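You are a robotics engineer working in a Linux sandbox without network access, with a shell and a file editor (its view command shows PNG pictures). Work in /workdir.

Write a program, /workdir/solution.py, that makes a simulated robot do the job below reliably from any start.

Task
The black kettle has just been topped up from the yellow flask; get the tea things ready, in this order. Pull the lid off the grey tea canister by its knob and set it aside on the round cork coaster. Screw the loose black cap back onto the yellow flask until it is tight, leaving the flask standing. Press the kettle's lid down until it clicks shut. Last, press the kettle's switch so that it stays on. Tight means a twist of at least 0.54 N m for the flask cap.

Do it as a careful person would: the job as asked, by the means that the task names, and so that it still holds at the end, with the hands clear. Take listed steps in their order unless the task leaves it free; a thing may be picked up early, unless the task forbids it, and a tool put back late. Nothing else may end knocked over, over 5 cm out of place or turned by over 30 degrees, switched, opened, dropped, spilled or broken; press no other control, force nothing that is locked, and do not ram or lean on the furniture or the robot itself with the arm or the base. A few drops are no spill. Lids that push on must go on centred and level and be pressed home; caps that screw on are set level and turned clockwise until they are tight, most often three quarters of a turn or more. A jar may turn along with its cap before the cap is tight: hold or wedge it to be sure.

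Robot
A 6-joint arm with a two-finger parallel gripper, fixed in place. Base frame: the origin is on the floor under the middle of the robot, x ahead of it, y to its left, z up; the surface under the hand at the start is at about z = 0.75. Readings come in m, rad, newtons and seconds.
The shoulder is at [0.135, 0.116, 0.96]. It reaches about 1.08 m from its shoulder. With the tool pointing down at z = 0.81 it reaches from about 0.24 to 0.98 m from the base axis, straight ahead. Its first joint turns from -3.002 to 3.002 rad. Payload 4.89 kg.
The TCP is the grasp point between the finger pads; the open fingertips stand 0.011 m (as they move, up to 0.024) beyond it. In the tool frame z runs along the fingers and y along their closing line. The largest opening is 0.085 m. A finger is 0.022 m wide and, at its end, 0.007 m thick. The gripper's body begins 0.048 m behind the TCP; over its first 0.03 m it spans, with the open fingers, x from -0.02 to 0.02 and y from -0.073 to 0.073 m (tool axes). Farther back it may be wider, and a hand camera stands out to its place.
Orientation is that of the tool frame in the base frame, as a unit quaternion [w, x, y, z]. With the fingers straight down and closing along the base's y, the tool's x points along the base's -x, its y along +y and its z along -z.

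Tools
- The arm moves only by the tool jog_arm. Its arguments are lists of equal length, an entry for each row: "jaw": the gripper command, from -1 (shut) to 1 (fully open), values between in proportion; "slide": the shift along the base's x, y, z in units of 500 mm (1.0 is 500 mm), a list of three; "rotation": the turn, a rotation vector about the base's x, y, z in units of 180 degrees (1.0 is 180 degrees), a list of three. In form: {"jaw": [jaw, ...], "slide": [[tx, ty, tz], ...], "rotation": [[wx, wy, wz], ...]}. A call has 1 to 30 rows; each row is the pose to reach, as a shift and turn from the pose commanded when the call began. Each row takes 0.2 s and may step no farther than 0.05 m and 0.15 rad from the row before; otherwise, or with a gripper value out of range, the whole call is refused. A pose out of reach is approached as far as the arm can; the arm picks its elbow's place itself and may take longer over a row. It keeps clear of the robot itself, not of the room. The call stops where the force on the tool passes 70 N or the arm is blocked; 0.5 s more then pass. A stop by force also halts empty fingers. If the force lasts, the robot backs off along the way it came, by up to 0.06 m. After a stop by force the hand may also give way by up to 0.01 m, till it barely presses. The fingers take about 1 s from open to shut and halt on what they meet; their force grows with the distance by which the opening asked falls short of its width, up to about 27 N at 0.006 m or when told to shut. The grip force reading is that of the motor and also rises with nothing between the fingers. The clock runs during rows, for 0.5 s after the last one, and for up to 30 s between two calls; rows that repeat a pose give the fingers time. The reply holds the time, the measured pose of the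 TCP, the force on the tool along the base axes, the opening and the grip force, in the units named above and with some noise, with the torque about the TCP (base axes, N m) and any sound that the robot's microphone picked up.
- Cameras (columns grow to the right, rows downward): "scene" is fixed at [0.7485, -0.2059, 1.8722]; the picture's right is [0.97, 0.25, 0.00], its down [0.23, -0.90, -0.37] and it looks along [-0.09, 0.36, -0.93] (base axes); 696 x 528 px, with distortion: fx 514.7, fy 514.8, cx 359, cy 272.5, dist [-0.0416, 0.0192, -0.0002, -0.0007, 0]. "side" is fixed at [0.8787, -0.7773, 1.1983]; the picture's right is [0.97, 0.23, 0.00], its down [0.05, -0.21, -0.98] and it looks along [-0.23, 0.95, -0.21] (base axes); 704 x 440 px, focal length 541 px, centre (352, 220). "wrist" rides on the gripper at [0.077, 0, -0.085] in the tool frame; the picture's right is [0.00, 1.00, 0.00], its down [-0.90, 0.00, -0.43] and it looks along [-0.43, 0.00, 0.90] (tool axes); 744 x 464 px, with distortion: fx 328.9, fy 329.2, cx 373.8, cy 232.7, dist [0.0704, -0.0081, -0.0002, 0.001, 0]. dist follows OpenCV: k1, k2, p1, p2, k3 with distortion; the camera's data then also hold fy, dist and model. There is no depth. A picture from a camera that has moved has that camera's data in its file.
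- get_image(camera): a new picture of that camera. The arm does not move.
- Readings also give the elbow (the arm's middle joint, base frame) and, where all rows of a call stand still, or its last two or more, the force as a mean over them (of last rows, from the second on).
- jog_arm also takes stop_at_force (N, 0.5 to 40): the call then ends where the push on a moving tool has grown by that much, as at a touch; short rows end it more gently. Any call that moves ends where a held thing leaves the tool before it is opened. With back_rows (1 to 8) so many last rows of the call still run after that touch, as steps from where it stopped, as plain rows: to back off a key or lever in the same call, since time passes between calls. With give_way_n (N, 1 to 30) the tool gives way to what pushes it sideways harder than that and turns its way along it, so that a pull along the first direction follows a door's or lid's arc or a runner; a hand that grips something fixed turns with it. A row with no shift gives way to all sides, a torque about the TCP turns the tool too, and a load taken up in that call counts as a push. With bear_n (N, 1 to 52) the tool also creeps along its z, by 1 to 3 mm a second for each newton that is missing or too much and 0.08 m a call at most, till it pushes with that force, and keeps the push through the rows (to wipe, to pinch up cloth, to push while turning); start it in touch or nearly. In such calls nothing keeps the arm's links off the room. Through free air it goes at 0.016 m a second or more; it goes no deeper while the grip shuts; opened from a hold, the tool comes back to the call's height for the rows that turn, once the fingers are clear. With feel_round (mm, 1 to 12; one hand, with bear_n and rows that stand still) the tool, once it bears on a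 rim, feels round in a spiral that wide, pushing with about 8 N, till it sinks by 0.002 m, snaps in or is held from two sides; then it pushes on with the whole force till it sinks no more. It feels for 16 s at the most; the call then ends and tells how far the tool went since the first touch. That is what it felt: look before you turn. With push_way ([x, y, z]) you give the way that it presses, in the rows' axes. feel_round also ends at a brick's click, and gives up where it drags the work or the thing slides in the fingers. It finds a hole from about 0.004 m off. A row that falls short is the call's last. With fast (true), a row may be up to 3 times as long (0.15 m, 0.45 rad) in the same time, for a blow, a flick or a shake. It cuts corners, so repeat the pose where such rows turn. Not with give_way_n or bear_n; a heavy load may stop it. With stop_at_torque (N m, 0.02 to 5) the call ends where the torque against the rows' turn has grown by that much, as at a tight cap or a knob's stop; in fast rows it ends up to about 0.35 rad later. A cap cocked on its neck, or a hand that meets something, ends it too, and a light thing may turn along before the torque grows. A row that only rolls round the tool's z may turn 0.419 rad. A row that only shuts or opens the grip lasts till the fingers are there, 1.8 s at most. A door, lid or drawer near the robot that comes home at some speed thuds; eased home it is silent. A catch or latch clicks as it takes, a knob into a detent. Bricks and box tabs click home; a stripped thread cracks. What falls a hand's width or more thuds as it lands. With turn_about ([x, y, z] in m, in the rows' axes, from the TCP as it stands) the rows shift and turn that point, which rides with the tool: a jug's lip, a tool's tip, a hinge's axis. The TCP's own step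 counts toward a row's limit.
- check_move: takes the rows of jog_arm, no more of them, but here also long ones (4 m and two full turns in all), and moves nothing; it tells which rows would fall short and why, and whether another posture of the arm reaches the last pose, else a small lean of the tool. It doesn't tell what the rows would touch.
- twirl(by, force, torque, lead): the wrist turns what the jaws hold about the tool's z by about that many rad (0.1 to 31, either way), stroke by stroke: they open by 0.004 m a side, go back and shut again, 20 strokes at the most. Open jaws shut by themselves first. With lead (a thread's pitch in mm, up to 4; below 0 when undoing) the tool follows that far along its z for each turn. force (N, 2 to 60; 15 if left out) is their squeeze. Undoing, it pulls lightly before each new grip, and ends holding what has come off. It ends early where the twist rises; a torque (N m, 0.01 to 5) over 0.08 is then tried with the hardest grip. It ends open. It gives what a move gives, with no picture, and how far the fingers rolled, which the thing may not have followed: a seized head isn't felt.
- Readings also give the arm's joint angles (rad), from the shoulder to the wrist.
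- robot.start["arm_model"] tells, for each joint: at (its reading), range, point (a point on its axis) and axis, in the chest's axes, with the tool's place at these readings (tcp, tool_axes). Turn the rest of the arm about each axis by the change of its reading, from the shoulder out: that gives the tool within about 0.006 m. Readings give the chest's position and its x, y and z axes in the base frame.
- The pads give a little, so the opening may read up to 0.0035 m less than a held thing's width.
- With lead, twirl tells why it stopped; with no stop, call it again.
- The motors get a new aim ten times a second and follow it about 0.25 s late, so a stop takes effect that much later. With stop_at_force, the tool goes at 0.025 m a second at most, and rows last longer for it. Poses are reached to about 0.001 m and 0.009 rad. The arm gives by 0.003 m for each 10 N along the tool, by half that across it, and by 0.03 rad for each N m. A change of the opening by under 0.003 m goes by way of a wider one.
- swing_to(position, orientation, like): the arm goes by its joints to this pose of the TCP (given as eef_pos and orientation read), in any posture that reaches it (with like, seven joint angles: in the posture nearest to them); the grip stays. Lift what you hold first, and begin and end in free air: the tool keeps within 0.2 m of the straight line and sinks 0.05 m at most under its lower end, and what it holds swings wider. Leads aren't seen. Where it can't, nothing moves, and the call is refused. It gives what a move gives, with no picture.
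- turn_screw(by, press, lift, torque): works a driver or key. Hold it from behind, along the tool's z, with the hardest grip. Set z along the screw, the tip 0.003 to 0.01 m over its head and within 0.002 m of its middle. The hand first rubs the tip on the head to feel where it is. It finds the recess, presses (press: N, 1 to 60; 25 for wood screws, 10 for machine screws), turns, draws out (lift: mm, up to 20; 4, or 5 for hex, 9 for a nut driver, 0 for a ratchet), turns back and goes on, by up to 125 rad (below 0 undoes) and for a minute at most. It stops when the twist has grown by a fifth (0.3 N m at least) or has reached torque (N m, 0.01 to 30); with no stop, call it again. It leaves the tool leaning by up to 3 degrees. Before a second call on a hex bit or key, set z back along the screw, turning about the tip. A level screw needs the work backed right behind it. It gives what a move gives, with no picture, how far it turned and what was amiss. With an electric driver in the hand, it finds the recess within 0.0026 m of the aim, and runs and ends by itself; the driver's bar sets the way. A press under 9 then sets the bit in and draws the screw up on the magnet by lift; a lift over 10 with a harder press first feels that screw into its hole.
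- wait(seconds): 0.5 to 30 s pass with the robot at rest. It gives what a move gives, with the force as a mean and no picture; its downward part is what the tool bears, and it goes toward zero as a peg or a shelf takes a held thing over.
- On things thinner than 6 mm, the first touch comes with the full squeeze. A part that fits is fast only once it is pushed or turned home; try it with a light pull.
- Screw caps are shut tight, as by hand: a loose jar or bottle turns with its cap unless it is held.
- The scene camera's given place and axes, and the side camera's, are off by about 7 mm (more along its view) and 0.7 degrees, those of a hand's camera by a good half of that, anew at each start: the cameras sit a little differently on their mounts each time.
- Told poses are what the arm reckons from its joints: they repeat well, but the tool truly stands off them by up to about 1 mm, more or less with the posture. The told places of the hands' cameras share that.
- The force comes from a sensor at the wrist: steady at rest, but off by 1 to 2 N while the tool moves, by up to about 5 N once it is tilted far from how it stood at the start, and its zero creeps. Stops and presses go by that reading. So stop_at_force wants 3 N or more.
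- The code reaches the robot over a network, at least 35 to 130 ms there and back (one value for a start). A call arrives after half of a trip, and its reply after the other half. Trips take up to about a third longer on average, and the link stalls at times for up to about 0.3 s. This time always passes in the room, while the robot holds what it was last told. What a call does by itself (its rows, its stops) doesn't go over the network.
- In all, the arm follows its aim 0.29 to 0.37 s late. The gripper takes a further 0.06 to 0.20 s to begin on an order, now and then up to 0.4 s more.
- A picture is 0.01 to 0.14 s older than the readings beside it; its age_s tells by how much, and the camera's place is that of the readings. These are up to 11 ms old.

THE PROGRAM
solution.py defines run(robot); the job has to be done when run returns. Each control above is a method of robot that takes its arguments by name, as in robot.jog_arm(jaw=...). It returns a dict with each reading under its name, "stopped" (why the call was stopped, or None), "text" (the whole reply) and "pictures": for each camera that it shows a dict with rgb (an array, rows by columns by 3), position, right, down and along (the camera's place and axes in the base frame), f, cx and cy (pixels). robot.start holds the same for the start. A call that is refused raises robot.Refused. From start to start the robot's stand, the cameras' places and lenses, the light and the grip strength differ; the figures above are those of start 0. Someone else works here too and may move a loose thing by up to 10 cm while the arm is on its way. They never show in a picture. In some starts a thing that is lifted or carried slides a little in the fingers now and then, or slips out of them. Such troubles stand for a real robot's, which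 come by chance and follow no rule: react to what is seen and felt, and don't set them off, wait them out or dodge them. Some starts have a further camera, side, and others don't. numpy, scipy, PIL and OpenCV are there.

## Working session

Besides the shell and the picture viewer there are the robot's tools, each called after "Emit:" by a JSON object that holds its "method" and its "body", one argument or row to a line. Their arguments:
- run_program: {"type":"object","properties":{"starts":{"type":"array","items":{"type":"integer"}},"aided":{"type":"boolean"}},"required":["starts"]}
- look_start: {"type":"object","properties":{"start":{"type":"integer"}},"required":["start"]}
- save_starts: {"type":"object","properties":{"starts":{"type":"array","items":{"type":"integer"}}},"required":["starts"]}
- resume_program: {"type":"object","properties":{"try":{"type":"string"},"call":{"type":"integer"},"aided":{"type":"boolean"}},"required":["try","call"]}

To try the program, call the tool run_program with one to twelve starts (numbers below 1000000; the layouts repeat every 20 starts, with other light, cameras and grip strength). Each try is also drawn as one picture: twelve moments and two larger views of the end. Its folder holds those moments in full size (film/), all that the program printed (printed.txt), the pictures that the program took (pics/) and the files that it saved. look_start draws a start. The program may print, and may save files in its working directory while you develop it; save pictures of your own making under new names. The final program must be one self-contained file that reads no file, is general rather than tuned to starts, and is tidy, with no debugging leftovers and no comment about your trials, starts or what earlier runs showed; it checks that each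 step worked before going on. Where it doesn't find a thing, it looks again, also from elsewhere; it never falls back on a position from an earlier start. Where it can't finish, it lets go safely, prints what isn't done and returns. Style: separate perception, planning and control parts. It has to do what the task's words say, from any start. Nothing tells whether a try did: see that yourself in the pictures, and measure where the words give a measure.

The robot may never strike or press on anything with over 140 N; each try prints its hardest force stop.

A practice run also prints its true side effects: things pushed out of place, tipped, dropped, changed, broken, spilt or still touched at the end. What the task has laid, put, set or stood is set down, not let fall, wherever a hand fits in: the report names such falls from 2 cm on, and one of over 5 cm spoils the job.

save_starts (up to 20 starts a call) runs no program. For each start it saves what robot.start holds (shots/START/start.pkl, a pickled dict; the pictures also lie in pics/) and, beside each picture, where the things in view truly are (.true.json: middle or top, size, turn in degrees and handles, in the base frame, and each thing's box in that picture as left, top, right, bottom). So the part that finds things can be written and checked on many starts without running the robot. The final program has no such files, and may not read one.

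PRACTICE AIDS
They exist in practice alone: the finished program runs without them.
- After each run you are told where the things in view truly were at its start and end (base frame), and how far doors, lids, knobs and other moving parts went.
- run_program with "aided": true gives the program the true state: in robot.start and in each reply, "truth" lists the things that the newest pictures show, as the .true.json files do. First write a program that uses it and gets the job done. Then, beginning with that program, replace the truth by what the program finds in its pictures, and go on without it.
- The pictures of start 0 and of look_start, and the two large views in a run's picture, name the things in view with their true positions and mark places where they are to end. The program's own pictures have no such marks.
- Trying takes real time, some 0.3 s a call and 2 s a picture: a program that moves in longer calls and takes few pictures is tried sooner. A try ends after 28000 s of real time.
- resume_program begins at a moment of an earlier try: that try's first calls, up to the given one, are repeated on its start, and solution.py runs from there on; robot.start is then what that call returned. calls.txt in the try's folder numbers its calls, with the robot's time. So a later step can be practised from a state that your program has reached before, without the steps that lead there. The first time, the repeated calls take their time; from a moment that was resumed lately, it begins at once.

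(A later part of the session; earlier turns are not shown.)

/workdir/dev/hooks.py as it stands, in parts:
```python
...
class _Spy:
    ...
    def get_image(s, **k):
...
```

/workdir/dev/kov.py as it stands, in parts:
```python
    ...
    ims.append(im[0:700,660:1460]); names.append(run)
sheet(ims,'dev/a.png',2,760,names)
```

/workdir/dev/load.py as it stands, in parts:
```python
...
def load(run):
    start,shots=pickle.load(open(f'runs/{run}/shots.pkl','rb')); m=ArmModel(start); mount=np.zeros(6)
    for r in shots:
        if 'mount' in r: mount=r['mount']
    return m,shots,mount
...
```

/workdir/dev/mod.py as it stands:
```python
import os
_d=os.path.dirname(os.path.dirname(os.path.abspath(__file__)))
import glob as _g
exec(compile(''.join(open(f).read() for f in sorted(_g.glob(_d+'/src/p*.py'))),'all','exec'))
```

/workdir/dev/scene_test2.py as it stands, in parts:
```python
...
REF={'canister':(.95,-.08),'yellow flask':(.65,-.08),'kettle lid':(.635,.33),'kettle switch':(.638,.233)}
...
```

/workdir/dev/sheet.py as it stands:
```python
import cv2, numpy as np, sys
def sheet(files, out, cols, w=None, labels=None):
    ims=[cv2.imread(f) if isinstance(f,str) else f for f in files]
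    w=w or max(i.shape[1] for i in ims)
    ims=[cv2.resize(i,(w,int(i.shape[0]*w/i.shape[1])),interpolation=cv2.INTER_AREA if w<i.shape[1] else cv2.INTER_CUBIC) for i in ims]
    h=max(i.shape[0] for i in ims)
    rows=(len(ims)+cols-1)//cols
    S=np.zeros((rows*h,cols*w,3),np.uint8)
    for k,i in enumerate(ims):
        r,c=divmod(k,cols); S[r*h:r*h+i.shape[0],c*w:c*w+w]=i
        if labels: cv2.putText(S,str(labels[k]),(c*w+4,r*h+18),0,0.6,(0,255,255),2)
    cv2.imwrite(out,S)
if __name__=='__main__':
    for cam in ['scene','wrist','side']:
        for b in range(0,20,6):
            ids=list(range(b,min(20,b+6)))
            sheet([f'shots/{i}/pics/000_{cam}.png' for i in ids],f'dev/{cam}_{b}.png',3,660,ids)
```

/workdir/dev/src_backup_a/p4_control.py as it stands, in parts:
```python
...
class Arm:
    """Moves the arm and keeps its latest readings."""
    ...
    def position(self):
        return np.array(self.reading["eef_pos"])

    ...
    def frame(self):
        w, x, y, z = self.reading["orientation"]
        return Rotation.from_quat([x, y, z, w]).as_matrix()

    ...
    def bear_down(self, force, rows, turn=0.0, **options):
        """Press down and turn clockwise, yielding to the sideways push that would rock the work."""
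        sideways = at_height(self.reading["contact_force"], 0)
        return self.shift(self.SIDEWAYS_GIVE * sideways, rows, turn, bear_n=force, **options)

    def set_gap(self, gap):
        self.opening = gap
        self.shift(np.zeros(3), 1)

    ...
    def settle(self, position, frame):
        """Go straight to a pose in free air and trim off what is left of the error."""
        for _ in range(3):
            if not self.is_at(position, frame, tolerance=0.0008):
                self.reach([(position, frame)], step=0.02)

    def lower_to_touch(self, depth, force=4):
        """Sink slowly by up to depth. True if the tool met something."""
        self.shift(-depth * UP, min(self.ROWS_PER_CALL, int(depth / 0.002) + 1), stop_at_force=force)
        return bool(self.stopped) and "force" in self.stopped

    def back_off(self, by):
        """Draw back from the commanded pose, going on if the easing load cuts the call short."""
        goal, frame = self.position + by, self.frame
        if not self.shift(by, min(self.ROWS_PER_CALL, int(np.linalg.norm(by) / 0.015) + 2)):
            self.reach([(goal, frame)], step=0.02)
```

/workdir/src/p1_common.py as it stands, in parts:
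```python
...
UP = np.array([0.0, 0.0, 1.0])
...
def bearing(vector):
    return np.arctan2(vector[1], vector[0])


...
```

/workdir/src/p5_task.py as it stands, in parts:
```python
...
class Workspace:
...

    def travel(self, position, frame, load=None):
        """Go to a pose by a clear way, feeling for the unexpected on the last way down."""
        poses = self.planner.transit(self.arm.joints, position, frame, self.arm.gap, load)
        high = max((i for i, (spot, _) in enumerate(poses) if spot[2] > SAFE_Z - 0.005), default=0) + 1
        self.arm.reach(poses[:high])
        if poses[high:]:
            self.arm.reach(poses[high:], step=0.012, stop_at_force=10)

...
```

Emit:
{"method": "run_program", "body": {
  "starts": [1000,1001,1002,1003,1004,1005,1006,1007,1008,1009,1010,1011]
}}

```text
start 1000: the program ran to its end; ended at 213 s after 96 calls; force stops 0; side effects: none; picture: runs/033_start1000/film.png
truly, at the start (base frame, m): canister middle [0.95, -0.08, 0.817], turned -90.0 degrees; yellow flask middle [0.65, -0.08, 0.856], turned -90.0 degrees; kettle lid middle [0.635, 0.33, 1.022], turned to 82.0 degrees (shut 0.0, open 82.0); kettle switch middle [0.638, 0.233, 0.788], turned to 0.0 degrees (shut 0.0, open 14.0); kettle middle [0.614, 0.33, 0.864], turned 0.0 degrees; mug middle [0.53, 0.09, 0.797], turned -70.0 degrees
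truly, at the end (base frame, m): canister middle [0.95, -0.08, 0.817], turned -90.0 degrees; yellow flask middle [0.648, -0.08, 0.856], turned -92.0 degrees; kettle lid middle [0.586, 0.33, 0.965], turned to -0.0 degrees (shut 0.0, open 82.0); kettle switch middle [0.637, 0.234, 0.779], turned to 14.0 degrees (shut 0.0, open 14.0); flask cap middle [0.648, -0.08, 0.954], turned 12.0 degrees; kettle middle [0.614, 0.33, 0.864], turned 0.0 degrees; mug middle [0.53, 0.09, 0.797], turned -70.0 degrees; kettle base plug middle [0.78, 0.488, 0.9], turned 0.0 degrees; teaspoon middle [0.65, 0.17, 0.757], turned 2.0 degrees; kettle base middle [0.582, 0.33, 0.761], turned 0.0 degrees
truly, parts that move: kettle lid turns from 0 (shut) to 82 (open) degrees: 82 at the start, -0 to 82 on the way, -0 at the end; kettle switch turns from 0 (shut) to 14 (open) degrees: 0 at the start, 0 to 14 on the way, 14 at the end; surface cleaner bottle trigger turns from 0 (shut) to 20 (open) degrees: -0 at the start, -0 to -0 on the way, -0 at the end
The cap is tight: it took a twist of 0.65 N m.
The tea things are ready.

start 1001: the program ran to its end; ended at 200 s after 92 calls; force stops 0; side effects: none; picture: runs/033_start1001/film.png
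truly, at the start (base frame, m): canister middle [0.85, -0.08, 0.817], turned -90.0 degrees; yellow flask middle [0.55, -0.08, 0.856], turned -90.0 degrees; kettle lid middle [0.535, 0.33, 1.022], turned to 82.0 degrees (shut 0.0, open 82.0); kettle switch middle [0.538, 0.233, 0.788], turned to 0.0 degrees (shut 0.0, open 14.0); kettle middle [0.514, 0.33, 0.864], turned 0.0 degrees; kettle base plug middle [0.68, 0.488, 0.9], turned 0.0 degrees; kettle base middle [0.482, 0.33, 0.761], turned 0.0 degrees
truly, at the end (base frame, m): canister middle [0.85, -0.08, 0.817], turned -90.0 degrees; yellow flask middle [0.549, -0.081, 0.856], turned -91.0 degrees; kettle lid middle [0.486, 0.33, 0.965], turned to -0.0 degrees (shut 0.0, open 82.0); kettle switch middle [0.537, 0.234, 0.779], turned to 14.0 degrees (shut 0.0, open 14.0); flask cap middle [0.549, -0.081, 0.954], turned 7.0 degrees; kettle middle [0.514, 0.33, 0.864], turned 0.0 degrees; mug middle [0.43, 0.09, 0.797], turned -70.0 degrees; kettle base plug middle [0.68, 0.488, 0.9], turned 0.0 degrees; teaspoon middle [0.55, 0.17, 0.757], turned 2.0 degrees; kettle base middle [0.482, 0.33, 0.761], turned 0.0 degrees
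truly, parts that move: kettle lid turns from 0 (shut) to 82 (open) degrees: 82 at the start, -0 to 82 on the way, -0 at the end; kettle switch turns from 0 (shut) to 14 (open) degrees: 0 at the start, 0 to 14 on the way, 14 at the end
The cap is tight: it took a twist of 0.66 N m.
The tea things are ready.

start 1002: the program ran to its end; ended at 224 s after 94 calls; force stops 0; side effects: none; picture: runs/033_start1002/film.png
truly, at the start (base frame, m): canister middle [0.85, -0.13, 0.817], turned -90.0 degrees; yellow flask middle [0.55, -0.13, 0.856], turned -90.0 degrees; kettle lid middle [0.535, 0.28, 1.022], turned to 82.0 degrees (shut 0.0, open 82.0); kettle switch middle [0.538, 0.183, 0.788], turned to 0.0 degrees (shut 0.0, open 14.0); mug middle [0.43, 0.04, 0.797], turned -70.0 degrees; kettle middle [0.514, 0.28, 0.864], turned 0.0 degrees; teaspoon middle [0.55, 0.12, 0.757], turned 2.0 degrees
truly, at the end (base frame, m): canister middle [0.85, -0.13, 0.817], turned -90.0 degrees; yellow flask middle [0.549, -0.13, 0.856], turned -89.0 degrees; kettle lid middle [0.486, 0.28, 0.965], turned to -0.0 degrees (shut 0.0, open 82.0); kettle switch middle [0.537, 0.184, 0.779], turned to 14.0 degrees (shut 0.0, open 14.0); flask cap middle [0.549, -0.13, 0.954], turned 7.0 degrees; kettle middle [0.514, 0.28, 0.864], turned 0.0 degrees; mug middle [0.43, 0.04, 0.797], turned -70.0 degrees; kettle base plug middle [0.68, 0.438, 0.9], turned 0.0 degrees; teaspoon middle [0.55, 0.12, 0.757], turned 2.0 degrees; kettle base middle [0.482, 0.28, 0.761], turned 0.0 degrees
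truly, parts that move: kettle lid turns from 0 (shut) to 82 (open) degrees: 82 at the start, -0 to 82 on the way, -0 at the end; kettle switch turns from 0 (shut) to 14 (open) degrees: 0 at the start, 0 to 14 on the way, 14 at the end; left desk drawer slides from 0 (shut) to 290 (open) mm: 0 at the start, 0 to 0 on the way, 0 at the end; surface cleaner bottle trigger turns from 0 (shut) to 20 (open) degrees: -0 at the start, -0 to -0 on the way, -0 at the end
The cap is tight: it took a twist of 0.73 N m.
The tea things are ready.

start 1003: the program ran to its end; ended at 241 s after 119 calls; force stops 0; side effects: none; picture: runs/033_start1003/film.png
truly, at the start (base frame, m): canister middle [0.9, -0.08, 0.817], turned -90.0 degrees; yellow flask middle [0.6, -0.08, 0.856], turned -90.0 degrees; kettle lid middle [0.585, 0.33, 1.022], turned to 82.0 degrees (shut 0.0, open 82.0); kettle switch middle [0.588, 0.233, 0.788], turned to 0.0 degrees (shut 0.0, open 14.0)
truly, at the end (base frame, m): canister middle [0.9, -0.08, 0.817], turned -90.0 degrees; yellow flask middle [0.599, -0.08, 0.856], turned -93.0 degrees; kettle lid middle [0.536, 0.33, 0.965], turned to -0.0 degrees (shut 0.0, open 82.0); kettle switch middle [0.587, 0.234, 0.779], turned to 14.0 degrees (shut 0.0, open 14.0); flask cap middle [0.599, -0.08, 0.954], turned 8.0 degrees; kettle middle [0.564, 0.33, 0.864], turned 0.0 degrees; mug middle [0.48, 0.09, 0.797], turned -70.0 degrees; kettle base plug middle [0.73, 0.488, 0.9], turned 0.0 degrees; teaspoon middle [0.6, 0.17, 0.757], turned 2.0 degrees; kettle base middle [0.532, 0.33, 0.761], turned 0.0 degrees
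truly, parts that move: kettle lid turns from 0 (shut) to 82 (open) degrees: 82 at the start, -0 to 82 on the way, -0 at the end; kettle switch turns from 0 (shut) to 14 (open) degrees: 0 at the start, 0 to 14 on the way, 14 at the end; surface cleaner bottle trigger turns from 0 (shut) to 20 (open) degrees: -0 at the start, -0 to -0 on the way, -0 at the end
Setback: the cap is not down on the neck.
The cap is tight: it took a twist of 0.67 N m.
The tea things are ready.

start 1004: the program ran to its end; ended at 216 s after 94 calls; force stops 0; side effects: none; picture: runs/033_start1004/film.png
truly, at the start (base frame, m): canister middle [0.95, -0.08, 0.817], turned -90.0 degrees; yellow flask middle [0.65, -0.08, 0.856], turned -90.0 degrees; kettle lid middle [0.635, 0.331, 1.022], turned to 82.0 degrees (shut 0.0, open 82.0); kettle switch middle [0.637, 0.233, 0.788], turned to 0.0 degrees (shut 0.0, open 14.0)
truly, at the end (base frame, m): canister middle [0.95, -0.08, 0.817], turned -90.0 degrees; yellow flask middle [0.65, -0.08, 0.856], turned -90.0 degrees; kettle lid middle [0.586, 0.331, 0.965], turned to -0.0 degrees (shut 0.0, open 82.0); kettle switch middle [0.637, 0.234, 0.779], turned to 14.0 degrees (shut 0.0, open 14.0); flask cap middle [0.65, -0.08, 0.954], turned 12.0 degrees; kettle middle [0.614, 0.33, 0.864], turned 0.0 degrees; mug middle [0.53, 0.09, 0.797], turned -70.0 degrees; kettle base plug middle [0.78, 0.488, 0.9], turned 0.0 degrees; teaspoon middle [0.65, 0.17, 0.757], turned 2.0 degrees; kettle base middle [0.582, 0.33, 0.761], turned 0.0 degrees
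truly, parts that move: kettle lid turns from 0 (shut) to 82 (open) degrees: 82 at the start, -0 to 82 on the way, -0 at the end; kettle switch turns from 0 (shut) to 14 (open) degrees: 0 at the start, 0 to 14 on the way, 14 at the end
The cap is tight: it took a twist of 0.74 N m.
The tea things are ready.

start 1005: the program ran to its end; ended at 206 s after 95 calls; force stops 0; side effects: none; picture: runs/033_start1005/film.png
truly, at the start (base frame, m): canister middle [0.85, -0.08, 0.817], turned -90.0 degrees; yellow flask middle [0.55, -0.08, 0.856], turned -90.0 degrees; kettle lid middle [0.535, 0.331, 1.022], turned to 82.0 degrees (shut 0.0, open 82.0); kettle switch middle [0.537, 0.233, 0.788], turned to 0.0 degrees (shut 0.0, open 14.0)
truly, at the end (base frame, m): canister middle [0.85, -0.08, 0.817], turned -90.0 degrees; yellow flask middle [0.55, -0.08, 0.856], turned -91.0 degrees; kettle lid middle [0.486, 0.331, 0.965], turned to -0.0 degrees (shut 0.0, open 82.0); kettle switch middle [0.537, 0.234, 0.779], turned to 14.0 degrees (shut 0.0, open 14.0); flask cap middle [0.55, -0.08, 0.954], turned 7.0 degrees; kettle middle [0.514, 0.33, 0.864], turned 0.0 degrees; mug middle [0.43, 0.09, 0.797], turned -70.0 degrees; kettle base plug middle [0.68, 0.488, 0.9], turned 0.0 degrees; teaspoon middle [0.55, 0.17, 0.757], turned 2.0 degrees; kettle base middle [0.482, 0.33, 0.761], turned 0.0 degrees
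truly, parts that move: kettle lid turns from 0 (shut) to 82 (open) degrees: 82 at the start, -0 to 82 on the way, -0 at the end; kettle switch turns from 0 (shut) to 14 (open) degrees: 0 at the start, 0 to 14 on the way, 14 at the end; surface cleaner bottle trigger turns from 0 (shut) to 20 (open) degrees: -0 at the start, -0 to -0 on the way, -0 at the end
The cap is tight: it took a twist of 0.72 N m.
The tea things are ready.

start 1006: the program ran to its end; ended at 222 s after 99 calls; force stops 0; side effects: none; picture: runs/033_start1006/film.png
truly, at the start (base frame, m): canister middle [0.85, -0.13, 0.817], turned -90.0 degrees; yellow flask middle [0.55, -0.13, 0.856], turned -90.0 degrees; kettle lid middle [0.535, 0.28, 1.022], turned to 82.0 degrees (shut 0.0, open 82.0); kettle switch middle [0.538, 0.183, 0.788], turned to 0.0 degrees (shut 0.0, open 14.0)
truly, at the end (base frame, m): canister middle [0.85, -0.13, 0.817], turned -90.0 degrees; yellow flask middle [0.551, -0.132, 0.856], turned -91.0 degrees; kettle lid middle [0.486, 0.28, 0.965], turned to -0.0 degrees (shut 0.0, open 82.0); kettle switch middle [0.537, 0.184, 0.779], turned to 14.0 degrees (shut 0.0, open 14.0); flask cap middle [0.551, -0.132, 0.954], turned 7.0 degrees; kettle middle [0.514, 0.28, 0.864], turned 0.0 degrees; mug middle [0.43, 0.04, 0.797], turned -70.0 degrees; kettle base plug middle [0.68, 0.438, 0.9], turned 0.0 degrees; teaspoon middle [0.55, 0.12, 0.757], turned 2.0 degrees; kettle base middle [0.482, 0.28, 0.761], turned 0.0 degrees
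truly, parts that move: kettle lid turns from 0 (shut) to 82 (open) degrees: 82 at the start, -0 to 82 on the way, -0 at the end; kettle switch turns from 0 (shut) to 14 (open) degrees: 0 at the start, 0 to 14 on the way, 14 at the end
The cap is tight: it took a twist of 0.64 N m.
The tea things are ready.

start 1007: the program ran to its end; ended at 198 s after 94 calls; force stops 0; side effects: none; picture: runs/033_start1007/film.png
truly, at the start (base frame, m): canister middle [0.9, -0.08, 0.817], turned -90.0 degrees; yellow flask middle [0.6, -0.08, 0.856], turned -90.0 degrees; kettle lid middle [0.585, 0.33, 1.022], turned to 82.0 degrees (shut 0.0, open 82.0); kettle switch middle [0.588, 0.233, 0.788], turned to 0.0 degrees (shut 0.0, open 14.0)
truly, at the end (base frame, m): canister middle [0.9, -0.08, 0.817], turned -90.0 degrees; yellow flask middle [0.598, -0.082, 0.856], turned -95.0 degrees; kettle lid middle [0.536, 0.33, 0.965], turned to -0.0 degrees (shut 0.0, open 82.0); kettle switch middle [0.587, 0.234, 0.779], turned to 14.0 degrees (shut 0.0, open 14.0); flask cap middle [0.598, -0.082, 0.954], turned 3.0 degrees; kettle middle [0.564, 0.33, 0.864], turned 0.0 degrees; mug middle [0.48, 0.09, 0.797], turned -70.0 degrees; kettle base plug middle [0.73, 0.488, 0.9], turned 0.0 degrees; teaspoon middle [0.6, 0.17, 0.757], turned 2.0 degrees; kettle base middle [0.532, 0.33, 0.761], turned 0.0 degrees
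truly, parts that move: kettle lid turns from 0 (shut) to 82 (open) degrees: 82 at the start, -0 to 82 on the way, -0 at the end; kettle switch turns from 0 (shut) to 14 (open) degrees: 0 at the start, 0 to 14 on the way, 14 at the end; surface cleaner bottle trigger turns from 0 (shut) to 20 (open) degrees: -0 at the start, -0 to -0 on the way, -0 at the end
The cap is tight: it took a twist of 0.66 N m.
The tea things are ready.

start 1008: the program ran to its end; ended at 250 s after 109 calls; force stops 0; side effects: none; picture: runs/033_start1008/film.png
truly, at the start (base frame, m): canister middle [0.95, -0.08, 0.817], turned -90.0 degrees; yellow flask middle [0.65, -0.08, 0.856], turned -90.0 degrees; kettle lid middle [0.635, 0.331, 1.022], turned to 82.0 degrees (shut 0.0, open 82.0); kettle switch middle [0.637, 0.233, 0.788], turned to 0.0 degrees (shut 0.0, open 14.0)
truly, at the end (base frame, m): canister middle [0.95, -0.08, 0.817], turned -90.0 degrees; yellow flask middle [0.65, -0.08, 0.856], turned -92.0 degrees; kettle lid middle [0.586, 0.331, 0.965], turned to -0.0 degrees (shut 0.0, open 82.0); kettle switch middle [0.637, 0.234, 0.779], turned to 14.0 degrees (shut 0.0, open 14.0); flask cap middle [0.65, -0.08, 0.954], turned 9.0 degrees; kettle middle [0.614, 0.33, 0.864], turned 0.0 degrees; mug middle [0.53, 0.09, 0.797], turned -70.0 degrees; kettle base plug middle [0.78, 0.488, 0.9], turned 0.0 degrees; teaspoon middle [0.65, 0.17, 0.757], turned 2.0 degrees; kettle base middle [0.582, 0.33, 0.761], turned 0.0 degrees
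truly, parts that move: kettle lid turns from 0 (shut) to 82 (open) degrees: 82 at the start, -0 to 82 on the way, -0 at the end; kettle switch turns from 0 (shut) to 14 (open) degrees: 0 at the start, 0 to 14 on the way, 14 at the end; left desk drawer slides from 0 (shut) to 290 (open) mm: 0 at the start, 0 to 0 on the way, 0 at the end; middle desk drawer slides from 0 (shut) to 290 (open) mm: 0 at the start, 0 to 0 on the way, 0 at the end; surface cleaner bottle trigger turns from 0 (shut) to 20 (open) degrees: -0 at the start, -0 to -0 on the way, -0 at the end
Setback: the cap is not down on the neck.
The cap is tight: it took a twist of 0.68 N m.
The tea things are ready.

start 1009: the program ran to its end; ended at 202 s after 92 calls; force stops 0; side effects: none; picture: runs/033_start1009/film.png
truly, at the start (base frame, m): canister middle [0.85, -0.08, 0.817], turned -90.0 degrees; yellow flask middle [0.55, -0.08, 0.856], turned -90.0 degrees; kettle lid middle [0.535, 0.33, 1.022], turned to 82.0 degrees (shut 0.0, open 82.0); kettle switch middle [0.538, 0.233, 0.788], turned to 0.0 degrees (shut 0.0, open 14.0)
truly, at the end (base frame, m): canister middle [0.85, -0.08, 0.817], turned -90.0 degrees; yellow flask middle [0.549, -0.08, 0.856], turned -90.0 degrees; kettle lid middle [0.486, 0.33, 0.965], turned to -0.0 degrees (shut 0.0, open 82.0); kettle switch middle [0.537, 0.234, 0.779], turned to 14.0 degrees (shut 0.0, open 14.0); flask cap middle [0.549, -0.08, 0.954], turned 8.0 degrees; kettle middle [0.514, 0.33, 0.864], turned 0.0 degrees; mug middle [0.43, 0.09, 0.797], turned -70.0 degrees; kettle base plug middle [0.68, 0.488, 0.9], turned 0.0 degrees; teaspoon middle [0.55, 0.17, 0.757], turned 2.0 degrees; kettle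 base middle [0.482, 0.33, 0.761], turned 0.0 degrees
truly, parts that move: kettle lid turns from 0 (shut) to 82 (open) degrees: 82 at the start, -0 to 82 on the way, -0 at the end; kettle switch turns from 0 (shut) to 14 (open) degrees: 0 at the start, 0 to 14 on the way, 14 at the end; left desk drawer slides from 0 (shut) to 290 (open) mm: 0 at the start, 0 to 0 on the way, 0 at the end; middle desk drawer slides from 0 (shut) to 290 (open) mm: 0 at the start, 0 to 0 on the way, 0 at the end; surface cleaner bottle trigger turns from 0 (shut) to 20 (open) degrees: -0 at the start, -0 to -0 on the way, -0 at the end
The cap is tight: it took a twist of 0.72 N m.
The tea things are ready.

start 1010: the program ran to its end; ended at 220 s after 95 calls; force stops 0; side effects: none; picture: runs/033_start1010/film.png
truly, at the start (base frame, m): canister middle [0.85, -0.13, 0.817], turned -90.0 degrees; yellow flask middle [0.55, -0.13, 0.856], turned -90.0 degrees; kettle lid middle [0.535, 0.281, 1.022], turned to 82.0 degrees (shut 0.0, open 82.0); kettle switch middle [0.537, 0.183, 0.788], turned to 0.0 degrees (shut 0.0, open 14.0)
truly, at the end (base frame, m): canister middle [0.85, -0.13, 0.817], turned -90.0 degrees; yellow flask middle [0.549, -0.131, 0.856], turned -90.0 degrees; kettle lid middle [0.486, 0.281, 0.965], turned to -0.0 degrees (shut 0.0, open 82.0); kettle switch middle [0.537, 0.184, 0.779], turned to 14.0 degrees (shut 0.0, open 14.0); flask cap middle [0.549, -0.131, 0.954], turned 6.0 degrees; kettle middle [0.514, 0.28, 0.864], turned 0.0 degrees; mug middle [0.43, 0.04, 0.797], turned -70.0 degrees; kettle base plug middle [0.68, 0.438, 0.9], turned 0.0 degrees; teaspoon middle [0.55, 0.12, 0.757], turned 2.0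 degrees; kettle base middle [0.482, 0.28, 0.761], turned 0.0 degrees
truly, parts that move: kettle lid turns from 0 (shut) to 82 (open) degrees: 82 at the start, -0 to 82 on the way, -0 at the end; kettle switch turns from 0 (shut) to 14 (open) degrees: 0 at the start, 0 to 14 on the way, 14 at the end; left desk drawer slides from 0 (shut) to 290 (open) mm: 0 at the start, 0 to 0 on the way, 0 at the end; surface cleaner bottle trigger turns from 0 (shut) to 20 (open) degrees: -0 at the start, -0 to -0 on the way, -0 at the end
The cap is tight: it took a twist of 0.74 N m.
The tea things are ready.

start 1011: the program ran to its end; ended at 211 s after 95 calls; force stops 0; side effects: none; picture: runs/033_start1011/film.png
truly, at the start (base frame, m): canister middle [0.9, -0.08, 0.817], turned -90.0 degrees; yellow flask middle [0.6, -0.08, 0.856], turned -90.0 degrees; kettle lid middle [0.585, 0.33, 1.022], turned to 82.0 degrees (shut 0.0, open 82.0); kettle switch middle [0.588, 0.233, 0.788], turned to 0.0 degrees (shut 0.0, open 14.0); kettle middle [0.564, 0.33, 0.864], turned 0.0 degrees; mug middle [0.48, 0.09, 0.797], turned -70.0 degrees
truly, at the end (base frame, m): canister middle [0.9, -0.08, 0.817], turned -90.0 degrees; yellow flask middle [0.598, -0.081, 0.856], turned -95.0 degrees; kettle lid middle [0.536, 0.33, 0.965], turned to -0.0 degrees (shut 0.0, open 82.0); kettle switch middle [0.587, 0.234, 0.779], turned to 14.0 degrees (shut 0.0, open 14.0); flask cap middle [0.598, -0.081, 0.954], turned 4.0 degrees; kettle middle [0.564, 0.33, 0.864], turned 0.0 degrees; mug middle [0.48, 0.09, 0.797], turned -70.0 degrees; kettle base plug middle [0.73, 0.488, 0.9], turned 0.0 degrees; teaspoon middle [0.6, 0.17, 0.757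], turned 2.0 degrees; kettle base middle [0.532, 0.33, 0.761], turned 0.0 degrees
truly, parts that move: kettle lid turns from 0 (shut) to 82 (open) degrees: 82 at the start, -0 to 82 on the way, -0 at the end; kettle switch turns from 0 (shut) to 14 (open) degrees: 0 at the start, 0 to 14 on the way, 14 at the end; middle desk drawer slides from 0 (shut) to 290 (open) mm: 0 at the start, 0 to 0 on the way, 0 at the end; surface cleaner bottle trigger turns from 0 (shut) to 20 (open) degrees: -0 at the start, -0 to -0 on the way, -0 at the end
The cap is tight: it took a twist of 0.67 N m.
The tea things are ready.
```

```bash
cd /workdir && ls runs/033_start1003 runs/033_start1003/film; cat > dev/ends.py <<'EOF'
import sys,glob,json,cv2,numpy as np
sys.path.insert(0,'dev')
from sheet import sheet
from mod import *
from scene_test2 import REF
ims=[];names=[]
for run in sorted(glob.glob(f'runs/{sys.argv[1]}_start*')):
    # the hand camera's picture of the lid after it was set down
    best=None
    for j in sorted(glob.glob(run+'/pics/*_wrist.json')):
        d=json.load(open(j)); 
        if d['position'][0]>0.8: best=j,d
    j,d=best; im=cv2.imread(j.replace('.json','.png')); ims.append((255*(im[120:400,220:540]/255.)**.7).astype(np.uint8)); names.append(run.split('_')[-1])
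sheet(ims,'dev/a.png',4,360,names)
EOF
python3 dev/ends.py 033
for d in runs/025_start* runs/030*; do grep -E "tighten_cap/(lower_to_touch|bear_down)" $d/log.txt | sed -E 's/.*p\[[^,]*, [^,]*, ([^]]*)\].*F\[[^,]*, [^,]*, ([^]]*)\].*/\1(\2)/' | tr '\n' ' '; echo $(basename $d); done; python3 -c "print(.75+.193+.022+.024-.013*(.031/.085)**3)"
```

```text
runs/033_start1003:
calls.txt
film
film.png
pics
printed.txt
solution.py

runs/033_start1003/film:
00_0s.png
01_16s.png
02_35s.png
03_55s.png
04_74s.png
05_95s.png
06_107s.png
07_128s.png
08_151s.png
09_179s.png
10_212s.png
11_241s.png
0.9888(0.2) 0.9873(51.5) 0.9874(50.8) 0.9874(50.7) 0.9874(51.1) 0.9873(50.7) 0.9872(51.3) 025_start20
0.9889(1.0) 0.9878(52.9) 0.9878(52.9) 0.9878(52.8) 0.9875(52.0) 0.9875(51.2) 0.9874(51.7) 025_start21
0.9894(0.5) 0.9882(53.8) 0.9882(53.2) 0.9882(50.2) 0.9882(52.7) 0.9881(51.2) 0.9881(52.9) 025_start22
025_start23
0.9891(0.8) 0.9883(51.8) 0.9883(51.3) 0.9883(51.2) 0.9883(50.7) 0.9882(52.6) 0.9882(52.8) 025_start24
0.989(0.4) 0.9878(52.5) 0.9878(50.7) 0.9878(50.5) 0.9878(49.7) 0.9877(51.8) 025_start25
0.9886(0.8) 0.9868(50.9) 0.9866(50.1) 0.9865(53.0) 0.9869(51.4) 0.9866(51.4) 0.9862(51.7) 025_start26
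0.989(0.2) 0.9878(52.0) 0.9878(51.3) 0.9879(52.4) 0.9879(50.5) 0.9878(53.4) 0.9878(51.7) 025_start27
0.9888(0.6) 0.9874(51.4) 0.9873(52.4) 0.9873(52.3) 0.9872(51.5) 0.9872(52.0) 025_start28
0.989(1.4) 0.9879(51.8) 0.9878(50.9) 0.9877(52.5) 0.9878(52.3) 0.9877(52.6) 025_start29
0.9886(1.0) 0.9877(52.0) 0.9877(50.1) 0.9877(50.5) 0.9874(51.6) 0.9874(51.4) 0.9874(51.5) 025_start30
0.9893(1.0) 0.9883(53.4) 0.9883(51.3) 0.9883(51.2) 0.9881(51.3) 0.988(52.2) 0.988(52.4) 025_start31
0.9891(0.4) 0.9877(48.8) 0.9877(53.1) 0.9877(53.1) 0.9877(52.9) 0.9876(53.3) 0.988(53.1) 030_start23
0.9889(0.4) 0.9876(54.4) 0.9877(50.8) 0.9877(50.9) 0.9877(49.8) 0.9876(50.3) 030_start25
0.9889(0.6) 0.9877(50.4) 0.9877(51.8) 0.9877(50.9) 0.9877(50.9) 0.9877(50.5) 030_start34
0.9885(1.2) 0.9878(52.0) 0.9878(51.7) 0.9878(51.3) 0.9876(50.9) 0.9876(51.0) 0.9875(52.9) 030_start54
0.989(1.0) 0.9877(51.4) 0.9877(52.4) 0.9877(50.8) 0.9876(50.6) 0.9876(50.5) 0.9875(50.7) 030_start69
0.9883693743130472
```

View /workdir/dev/a.png

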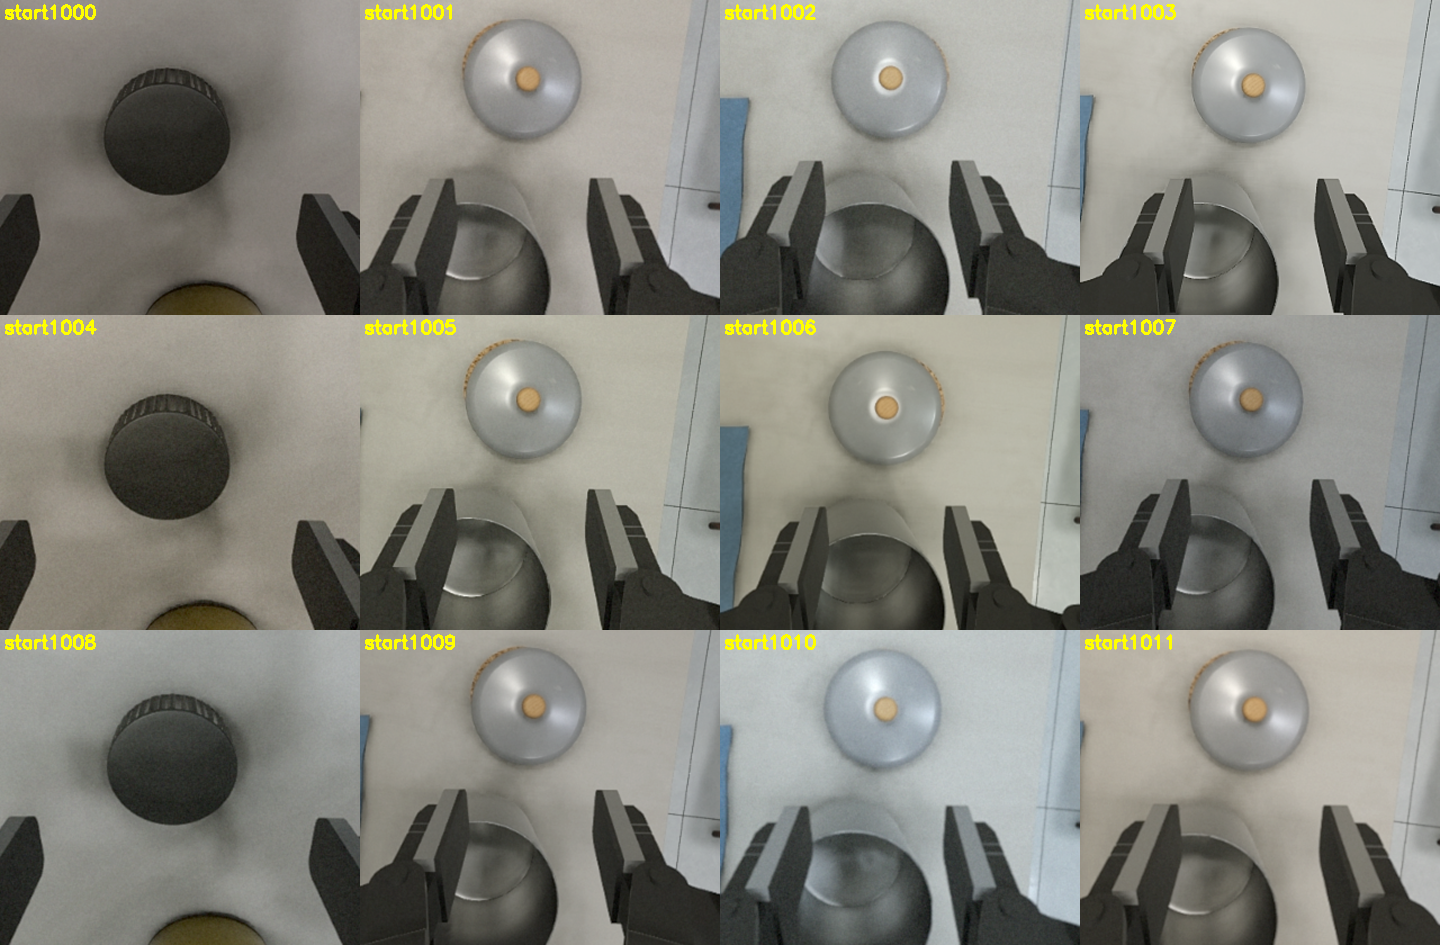

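```bash
cd /workdir && cp solution.py dev/solution_v1.py; for s in 1003 1008; do sed -n '55,105p' runs/033_start$s/calls.txt | awk '{printf "%s:%s%s ",$1,$2,($4=="get_image"?"(img)":"")}'; echo; echo; done; ls runs/033_start1003/pics | grep png | tr '\n' ' '; echo; ls runs/033_start1008/pics | grep png | tr '\n' ' '
cat > solution.py <<'EOF'
def run(robot):
    print(robot.start["text"][:700])
    print([(t["name"], t["centre"], t.get("yaw"), t.get("tilt")) for t in robot.get_image(camera="wrist").get("truth", []) if "flask" in t["name"]])
EOF
```

```text
55:108.4 56:112.5 57:114.1 58:116.7 59:118.5 60:120.4 61:122.2 62:124.0 63:125.8 64:127.7 65:128.7 66:130.0 67:131.4 68:133.0 69:134.9 70:134.9(img) 71:139.5 72:140.5 73:142.8 74:146.0 75:147.2 76:148.4 77:150.0 78:151.1 79:152.1 80:153.1 81:154.2 82:155.2 83:156.2 84:158.0 85:159.8 86:162.0 87:163.2 88:164.6 89:168.3 90:168.3(img) 91:172.9 92:173.9 93:176.3 94:178.9 95:180.2 96:181.4 97:182.4 98:183.4 99:184.5 100:186.0 101:187.4 102:188.7 103:191.3 104:191.3(img) 105:194.2 

55:123.3 56:125.3 57:127.2 58:129.2 59:131.1 60:132.3 61:133.7 62:135.2 63:136.8 64:138.7 65:138.8(img) 66:143.5 67:144.7 68:147.1 69:150.5 70:152.5 71:154.6 72:155.7 73:156.8 74:158.0 75:160.4 76:166.6 77:168.8 78:170.4 79:174.8 80:174.9(img) 81:179.5 82:180.7 83:181.8 84:183.0 85:185.5 86:188.2 87:189.6 88:190.9 89:192.1 90:193.6 91:195.2 92:196.4 93:199.1 94:199.2(img) 95:202.2 96:207.3 97:212.4 98:216.1 99:218.2 100:220.0 101:221.9 102:222.0(img) 103:227.6 104:236.3 105:240.6 

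000_scene.png 000_side.png 000_wrist.png 001_scene.png 004_wrist.png 007_wrist.png 009_wrist.png 012_wrist.png 014_wrist.png 017_wrist.png 019_wrist.png 024_wrist.png 043_wrist.png 047_wrist.png 055_wrist.png 067_wrist.png 070_wrist.png 090_wrist.png 114_wrist.png 130_wrist.png 140_wrist.png 149_wrist.png 
000_scene.png 000_side.png 000_wrist.png 001_scene.png 004_wrist.png 007_wrist.png 009_wrist.png 012_wrist.png 014_wrist.png 017_wrist.png 019_wrist.png 024_wrist.png 039_wrist.png 043_wrist.png 051_wrist.png 062_wrist.png 064_wrist.png 084_wrist.png 102_wrist.png 118_wrist.png 128_wrist.png 137_wrist.png 
```

Emit:
{"method": "resume_program", "body": {
  "try": "033_start1008",
  "call": 75,
  "aided": true
}}

```text
start 1008: the program ran to its end; ended at 161 s after 1 calls; force stops 0; side effects: flask/cap is still touched; picture: runs/034_start1008/film.png
truly, at the start (base frame, m): canister middle [0.95, -0.08, 0.817], turned -90.0 degrees; yellow flask middle [0.65, -0.08, 0.856], turned -90.0 degrees; kettle lid middle [0.635, 0.331, 1.022], turned to 82.0 degrees (shut 0.0, open 82.0); kettle switch middle [0.637, 0.233, 0.788], turned to 0.0 degrees (shut 0.0, open 14.0)
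truly, at the end (base frame, m): canister middle [0.95, -0.08, 0.817], turned -90.0 degrees; yellow flask middle [0.649, -0.08, 0.856], turned -90.0 degrees; kettle lid middle [0.635, 0.331, 1.022], turned to 82.0 degrees (shut 0.0, open 82.0); kettle switch middle [0.637, 0.233, 0.788], turned to 0.0 degrees (shut 0.0, open 14.0); flask cap middle [0.649, -0.08, 0.954], turned 12.0 degrees; mug middle [0.53, 0.09, 0.797], turned -70.0 degrees; teaspoon middle [0.65, 0.17, 0.757], turned 2.0 degrees; left desk drawer middle [0.737, -0.07, 0.638], slid to 0.0 (shut 0.0, open 0.29); cleaning cloth middle [0.948, 0.138, 0.755], its own corners [[0.854, 0.028, 0.753], [1.063, 0.038, 0.757], [0.97, 0.171, 0.759], [0.834, 0.233, 0.755]], 88% lying open; kettle middle [0.613, 0.33, 0.864], turned 0.0 degrees
truly, parts that move: kettle lid turns from 0 (shut) to 82 (open) degrees: 82 at the start, 82 to 82 on the way, 82 at the end; kettle switch turns from 0 (shut) to 14 (open) degrees: 0 at the start, 0 to 0 on the way, 0 at the end; left desk drawer slides from 0 (shut) to 290 (open) mm: 0 at the start, 0 to 0 on the way, 0 at the end; middle desk drawer slides from 0 (shut) to 290 (open) mm: 0 at the start, 0 to 0 on the way, 0 at the end
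time: 160.4
eef_pos: [0.6471, -0.0793, 0.9736]
orientation: [0.005, 0.164, 0.986, -0.002]
contact_force: [-1.0, 2.4, 18.7]
moment: [0.01, -0.04, 0.0]
finger_gap: 0.0503
gripper_force: 15.7
joint angles: [-0.361, 0.274, 0.0, 1.702, 1.984, 1.573, -0.031]
elbow: [0.1699, -0.0341, 1.369]
joints allow a turn about the tool's z of: [2.967, -2.967]
chest position: [-0.0004, 0.0001, 0.9598]
chest axes: [[1.0, 0.0, 0.0004], [0.0, 1.0, -0.0001], [-0.0004, 0.0001, 1.0]]
[('yellow flask', [0.649, -0.08, 0.856], -90.0, 0), ('flask cap', [0.649, -0.08, 0.954], 12.0, 0)]
```

Emit:
{"method": "resume_program", "body": {
  "try": "033_start1003",
  "call": 84,
  "aided": true
}}

```text
start 1003: the program ran to its end; ended at 158 s after 1 calls; force stops 0; side effects: flask/cap is still touched; picture: runs/035_start1003/film.png
truly, at the start (base frame, m): canister middle [0.9, -0.08, 0.817], turned -90.0 degrees; yellow flask middle [0.6, -0.08, 0.856], turned -90.0 degrees; kettle lid middle [0.585, 0.33, 1.022], turned to 82.0 degrees (shut 0.0, open 82.0); kettle switch middle [0.588, 0.233, 0.788], turned to 0.0 degrees (shut 0.0, open 14.0)
truly, at the end (base frame, m): canister middle [0.9, -0.08, 0.817], turned -90.0 degrees; yellow flask middle [0.6, -0.079, 0.856], turned -91.0 degrees; kettle lid middle [0.585, 0.33, 1.022], turned to 82.0 degrees (shut 0.0, open 82.0); kettle switch middle [0.588, 0.233, 0.788], turned to 0.0 degrees (shut 0.0, open 14.0); flask cap middle [0.6, -0.08, 0.954], turned 10.0 degrees; mug middle [0.48, 0.09, 0.797], turned -70.0 degrees; teaspoon middle [0.6, 0.17, 0.757], turned 2.0 degrees; cleaning cloth middle [0.898, 0.137, 0.755], its own corners [[0.804, 0.028, 0.753], [1.013, 0.038, 0.757], [0.92, 0.171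, 0.759], [0.784, 0.233, 0.755]], 88% lying open; kettle middle [0.564, 0.33, 0.864], turned 0.0 degrees
truly, parts that move: kettle lid turns from 0 (shut) to 82 (open) degrees: 82 at the start, 82 to 82 on the way, 82 at the end; kettle switch turns from 0 (shut) to 14 (open) degrees: 0 at the start, 0 to 0 on the way, 0 at the end
time: 158.0
eef_pos: [0.5984, -0.0796, 0.976]
orientation: [0.005, 0.305, 0.952, -0.004]
contact_force: [-2.0, 5.2, 27.7]
moment: [-0.07, 0.04, 0.02]
finger_gap: 0.046
gripper_force: 23.0
joint angles: [-0.393, 0.164, 0.0, 1.834, 2.009, 1.58, 0.229]
elbow: [0.127, -0.0199, 1.379]
joints allow a turn about the tool's z of: [2.793, -3.142]
chest position: [-0.0005, 0.0001, 0.96]
chest axes: [[1.0, 0.0, 0.0006], [0.0, 1.0, -0.0002], [-0.0006, 0.0002, 1.0]]
stopped in row 5: the held thing left the tool; the commanded pose is now the measured one
[('yellow flask', [0.6, -0.079, 0.856], -91.0, 0), ('flask cap', [0.6, -0.08, 0.954], 10.0, 0)]
```

```bash
cd /workdir && cat src/p[1-4]*.py > solution.py && cat >> solution.py <<'EOF'


class M:
    moving = [0, 1, 3, 4, 5, 6]


def run(robot):
    arm = Arm(robot, M)
    arm.opening = 0.031

    def tell():
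        r = arm.reading
        t = {x["name"]: x for x in r.get("truth", [])}
        c, f = t.get("flask cap", {}), t.get("yellow flask", {})
        print(r["eef_pos"], "yaw %.1f" % np.degrees(bearing(arm.frame[:, 1])), r["contact_force"], r["moment"], r["finger_gap"], r["gripper_force"], c.get("centre"), c.get("yaw"), f.get("yaw"), r["stopped"])
    tell()
    for _ in range(9):
        arm.bear_down(52, 2, turn=0.07)
        tell()
        if arm.gap > 0.04:
            break
EOF
```

```text
(no output)
```

Emit:
{"method": "resume_program", "body": {
  "try": "033_start1003",
  "call": 76,
  "aided": true
}}

```text
start 1003: the program ran to its end; ended at 150 s after 1 calls; force stops 0; side effects: flask/cap is still touched; picture: runs/036_start1003/film.png
truly, at the start (base frame, m): canister middle [0.9, -0.08, 0.817], turned -90.0 degrees; yellow flask middle [0.6, -0.08, 0.856], turned -90.0 degrees; kettle lid middle [0.585, 0.33, 1.022], turned to 82.0 degrees (shut 0.0, open 82.0); kettle switch middle [0.588, 0.233, 0.788], turned to 0.0 degrees (shut 0.0, open 14.0)
truly, at the end (base frame, m): canister middle [0.9, -0.08, 0.817], turned -90.0 degrees; yellow flask middle [0.6, -0.079, 0.856], turned -88.0 degrees; kettle lid middle [0.585, 0.33, 1.022], turned to 82.0 degrees (shut 0.0, open 82.0); kettle switch middle [0.588, 0.233, 0.788], turned to 0.0 degrees (shut 0.0, open 14.0); flask cap middle [0.6, -0.079, 0.954], turned 20.0 degrees; mug middle [0.48, 0.09, 0.797], turned -70.0 degrees; teaspoon middle [0.6, 0.17, 0.757], turned 2.0 degrees; cleaning cloth middle [0.898, 0.137, 0.755], its own corners [[0.804, 0.028, 0.753], [1.013, 0.038, 0.757], [0.92, 0.171, 0.759], [0.784, 0.233, 0.755]], 88% lying open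; kettle middle [0.564, 0.33, 0.864], turned 0.0 degrees
truly, parts that move: kettle lid turns from 0 (shut) to 82 (open) degrees: 82 at the start, 82 to 82 on the way, 82 at the end; kettle switch turns from 0 (shut) to 14 (open) degrees: 0 at the start, 0 to 0 on the way, 0 at the end
[0.5999, -0.0819, 0.9627] yaw 82.4 [2.8, -1.9, 18.9] [0.01, 0.09, 0.05] 0.0644 14.6 [0.6, -0.079, 0.954] 21.0 -87.0 None
[0.5996, -0.0821, 0.9461] yaw 78.7 [1.0, -2.3, 10.2] [-0.01, -0.04, 0.05] 0.0752 2.7 [0.6, -0.079, 0.954] 20.0 -88.0 None
```

Emit:
{"method": "resume_program", "body": {
  "try": "033_start1008",
  "call": 71,
  "aided": true
}}

```text
start 1008: the program ran to its end; ended at 156 s after 1 calls; force stops 0; side effects: flask/cap is still touched; picture: runs/037_start1008/film.png
truly, at the start (base frame, m): canister middle [0.95, -0.08, 0.817], turned -90.0 degrees; yellow flask middle [0.65, -0.08, 0.856], turned -90.0 degrees; kettle lid middle [0.635, 0.331, 1.022], turned to 82.0 degrees (shut 0.0, open 82.0); kettle switch middle [0.637, 0.233, 0.788], turned to 0.0 degrees (shut 0.0, open 14.0)
truly, at the end (base frame, m): canister middle [0.95, -0.08, 0.817], turned -90.0 degrees; yellow flask middle [0.65, -0.08, 0.856], turned -89.0 degrees; kettle lid middle [0.635, 0.331, 1.022], turned to 82.0 degrees (shut 0.0, open 82.0); kettle switch middle [0.637, 0.233, 0.788], turned to 0.0 degrees (shut 0.0, open 14.0); flask cap middle [0.65, -0.08, 0.954], turned 20.0 degrees; mug middle [0.53, 0.09, 0.797], turned -70.0 degrees; teaspoon middle [0.65, 0.17, 0.757], turned 2.0 degrees; left desk drawer middle [0.737, -0.07, 0.638], slid to 0.0 (shut 0.0, open 0.29); cleaning cloth middle [0.948, 0.138, 0.755], its own corners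 [[0.854, 0.028, 0.753], [1.063, 0.038, 0.757], [0.97, 0.171, 0.759], [0.834, 0.233, 0.755]], 88% lying open; kettle middle [0.613, 0.33, 0.864], turned 0.0 degrees
truly, parts that move: kettle lid turns from 0 (shut) to 82 (open) degrees: 82 at the start, 82 to 82 on the way, 82 at the end; kettle switch turns from 0 (shut) to 14 (open) degrees: 0 at the start, 0 to 0 on the way, 0 at the end; left desk drawer slides from 0 (shut) to 290 (open) mm: 0 at the start, 0 to 0 on the way, 0 at the end; middle desk drawer slides from 0 (shut) to 290 (open) mm: 0 at the start, 0 to 0 on the way, 0 at the end
[0.6489, -0.0804, 0.9399] yaw 82.7 [-2.1, 0.3, 11.8] [0.01, -0.16, -0.01] 0.0881 0.0 [0.65, -0.08, 0.954] 22.0 -88.0 None
[0.6495, -0.0802, 0.9392] yaw 79.6 [-2.8, 1.4, 35.3] [-0.02, -0.1, 0.4] 0.0881 0.0 [0.65, -0.08, 0.954] 20.0 -89.0 None
```

```bash
cd /workdir && for d in runs/025_start* runs/030*; do grep -E "tighten_cap/(lower_to_touch|bear_down)" $d/log.txt | sed -E 's/.*M\[[^,]*, [^,]*, ([^]]*)\] g0.0([0-9]*).*/\2:\1/' | tr '\n' ' '; echo $(basename $d); done
```

```text
312:0.01 352:0.04 352:0.05 352:0.04 352:0.48 352:0.64 352:0.76 025_start20
308:0.01 34:0.04 34:0.04 34:0.05 34:0.52 34:0.63 34:0.7 025_start21
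308:-0.01 331:0.02 331:0.01 328:0.01 331:0.41 331:0.57 331:0.69 025_start22
025_start23
312:0.01 328:0.03 328:0.02 328:0.03 328:0.46 332:0.55 332:0.72 025_start24
315:0.0 336:-0.01 336:0.0 336:-0.02 336:0.48 336:0.64 025_start25
313:0.01 367:0.02 381:0.0 381:0.02 364:0.49 364:0.64 381:0.67 025_start26
313:0.0 336:0.04 336:0.06 34:0.03 336:0.45 34:0.62 34:0.67 025_start27
308:0.0 34:0.02 344:0.03 344:0.01 344:0.51 344:0.68 025_start28
308:0.0 341:0.03 341:0.02 341:0.02 341:0.49 341:0.65 025_start29
31:0.0 335:0.01 331:0.01 331:0.0 335:0.48 335:0.59 335:0.71 025_start30
312:0.0 329:0.02 329:0.02 329:0.03 329:0.52 329:0.63 331:0.71 025_start31
315:0.02 336:0.01 336:0.01 336:0.03 336:0.53 336:0.62 336:0.73 030_start23
312:-0.02 345:0.0 339:-0.01 339:0.0 339:0.51 339:0.64 030_start25
312:0.01 323:0.02 323:0.02 323:0.02 323:0.54 323:0.66 030_start34
316:0.02 336:0.02 333:0.02 333:0.03 333:0.47 333:0.6 336:0.76 030_start54
312:0.02 344:0.01 344:0.01 344:0.01 344:0.5 344:0.6 344:0.67 030_start69
```

```bash
cd /workdir && cat > dev/buckle_head.py <<'EOF'


class M:
    moving = [0, 1, 3, 4, 5, 6]


def st(arm):
    r = arm.reading
    return f"g{r['finger_gap']*1000:.1f}/m{r['gripper_force']:.0f}/z{(r['eef_pos'][2]-.9884)*1000:.1f}/F{r['contact_force'][2]:.0f}({r['contact_force'][0]:.0f},{r['contact_force'][1]:.0f})/T{r['moment'][2]:.2f}"


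def retouch(arm, home, frame, gap):
    arm.back_off((home[2] + 0.012 - arm.position[2]) * UP)
    arm.set_gap(0.06)
    arm.set_gap(gap)
    arm.settle(home + 0.012 * UP, frame)
    arm.lower_to_touch(0.02)
EOF
cat src/p[1-4]*.py dev/buckle_head.py > solution.py && cat >> solution.py <<'EOF'


def run(robot):
    arm = Arm(robot, M)
    arm.opening = 0.031
    home, frame = arm.position, arm.frame
    print(robot.start["text"][:260].replace("\n", " "))
    variants = [("as is", .031, [(52, 10), (52, 3)])] * 3 + [("ramp", .031, [(15, 3), (25, 3), (35, 3), (44, 3), (52, 3), (52, 3)])] * 2
    for i, (name, gap, plan) in enumerate(variants):
        if i:
            retouch(arm, home, frame, gap)
        out = [st(arm)]
        for force, rows in plan:
            arm.bear_down(force, rows)
            out.append(st(arm))
            if arm.gap > 0.042:
                break
        print(name, " ".join(out))
EOF
```

```text
(no output)
```

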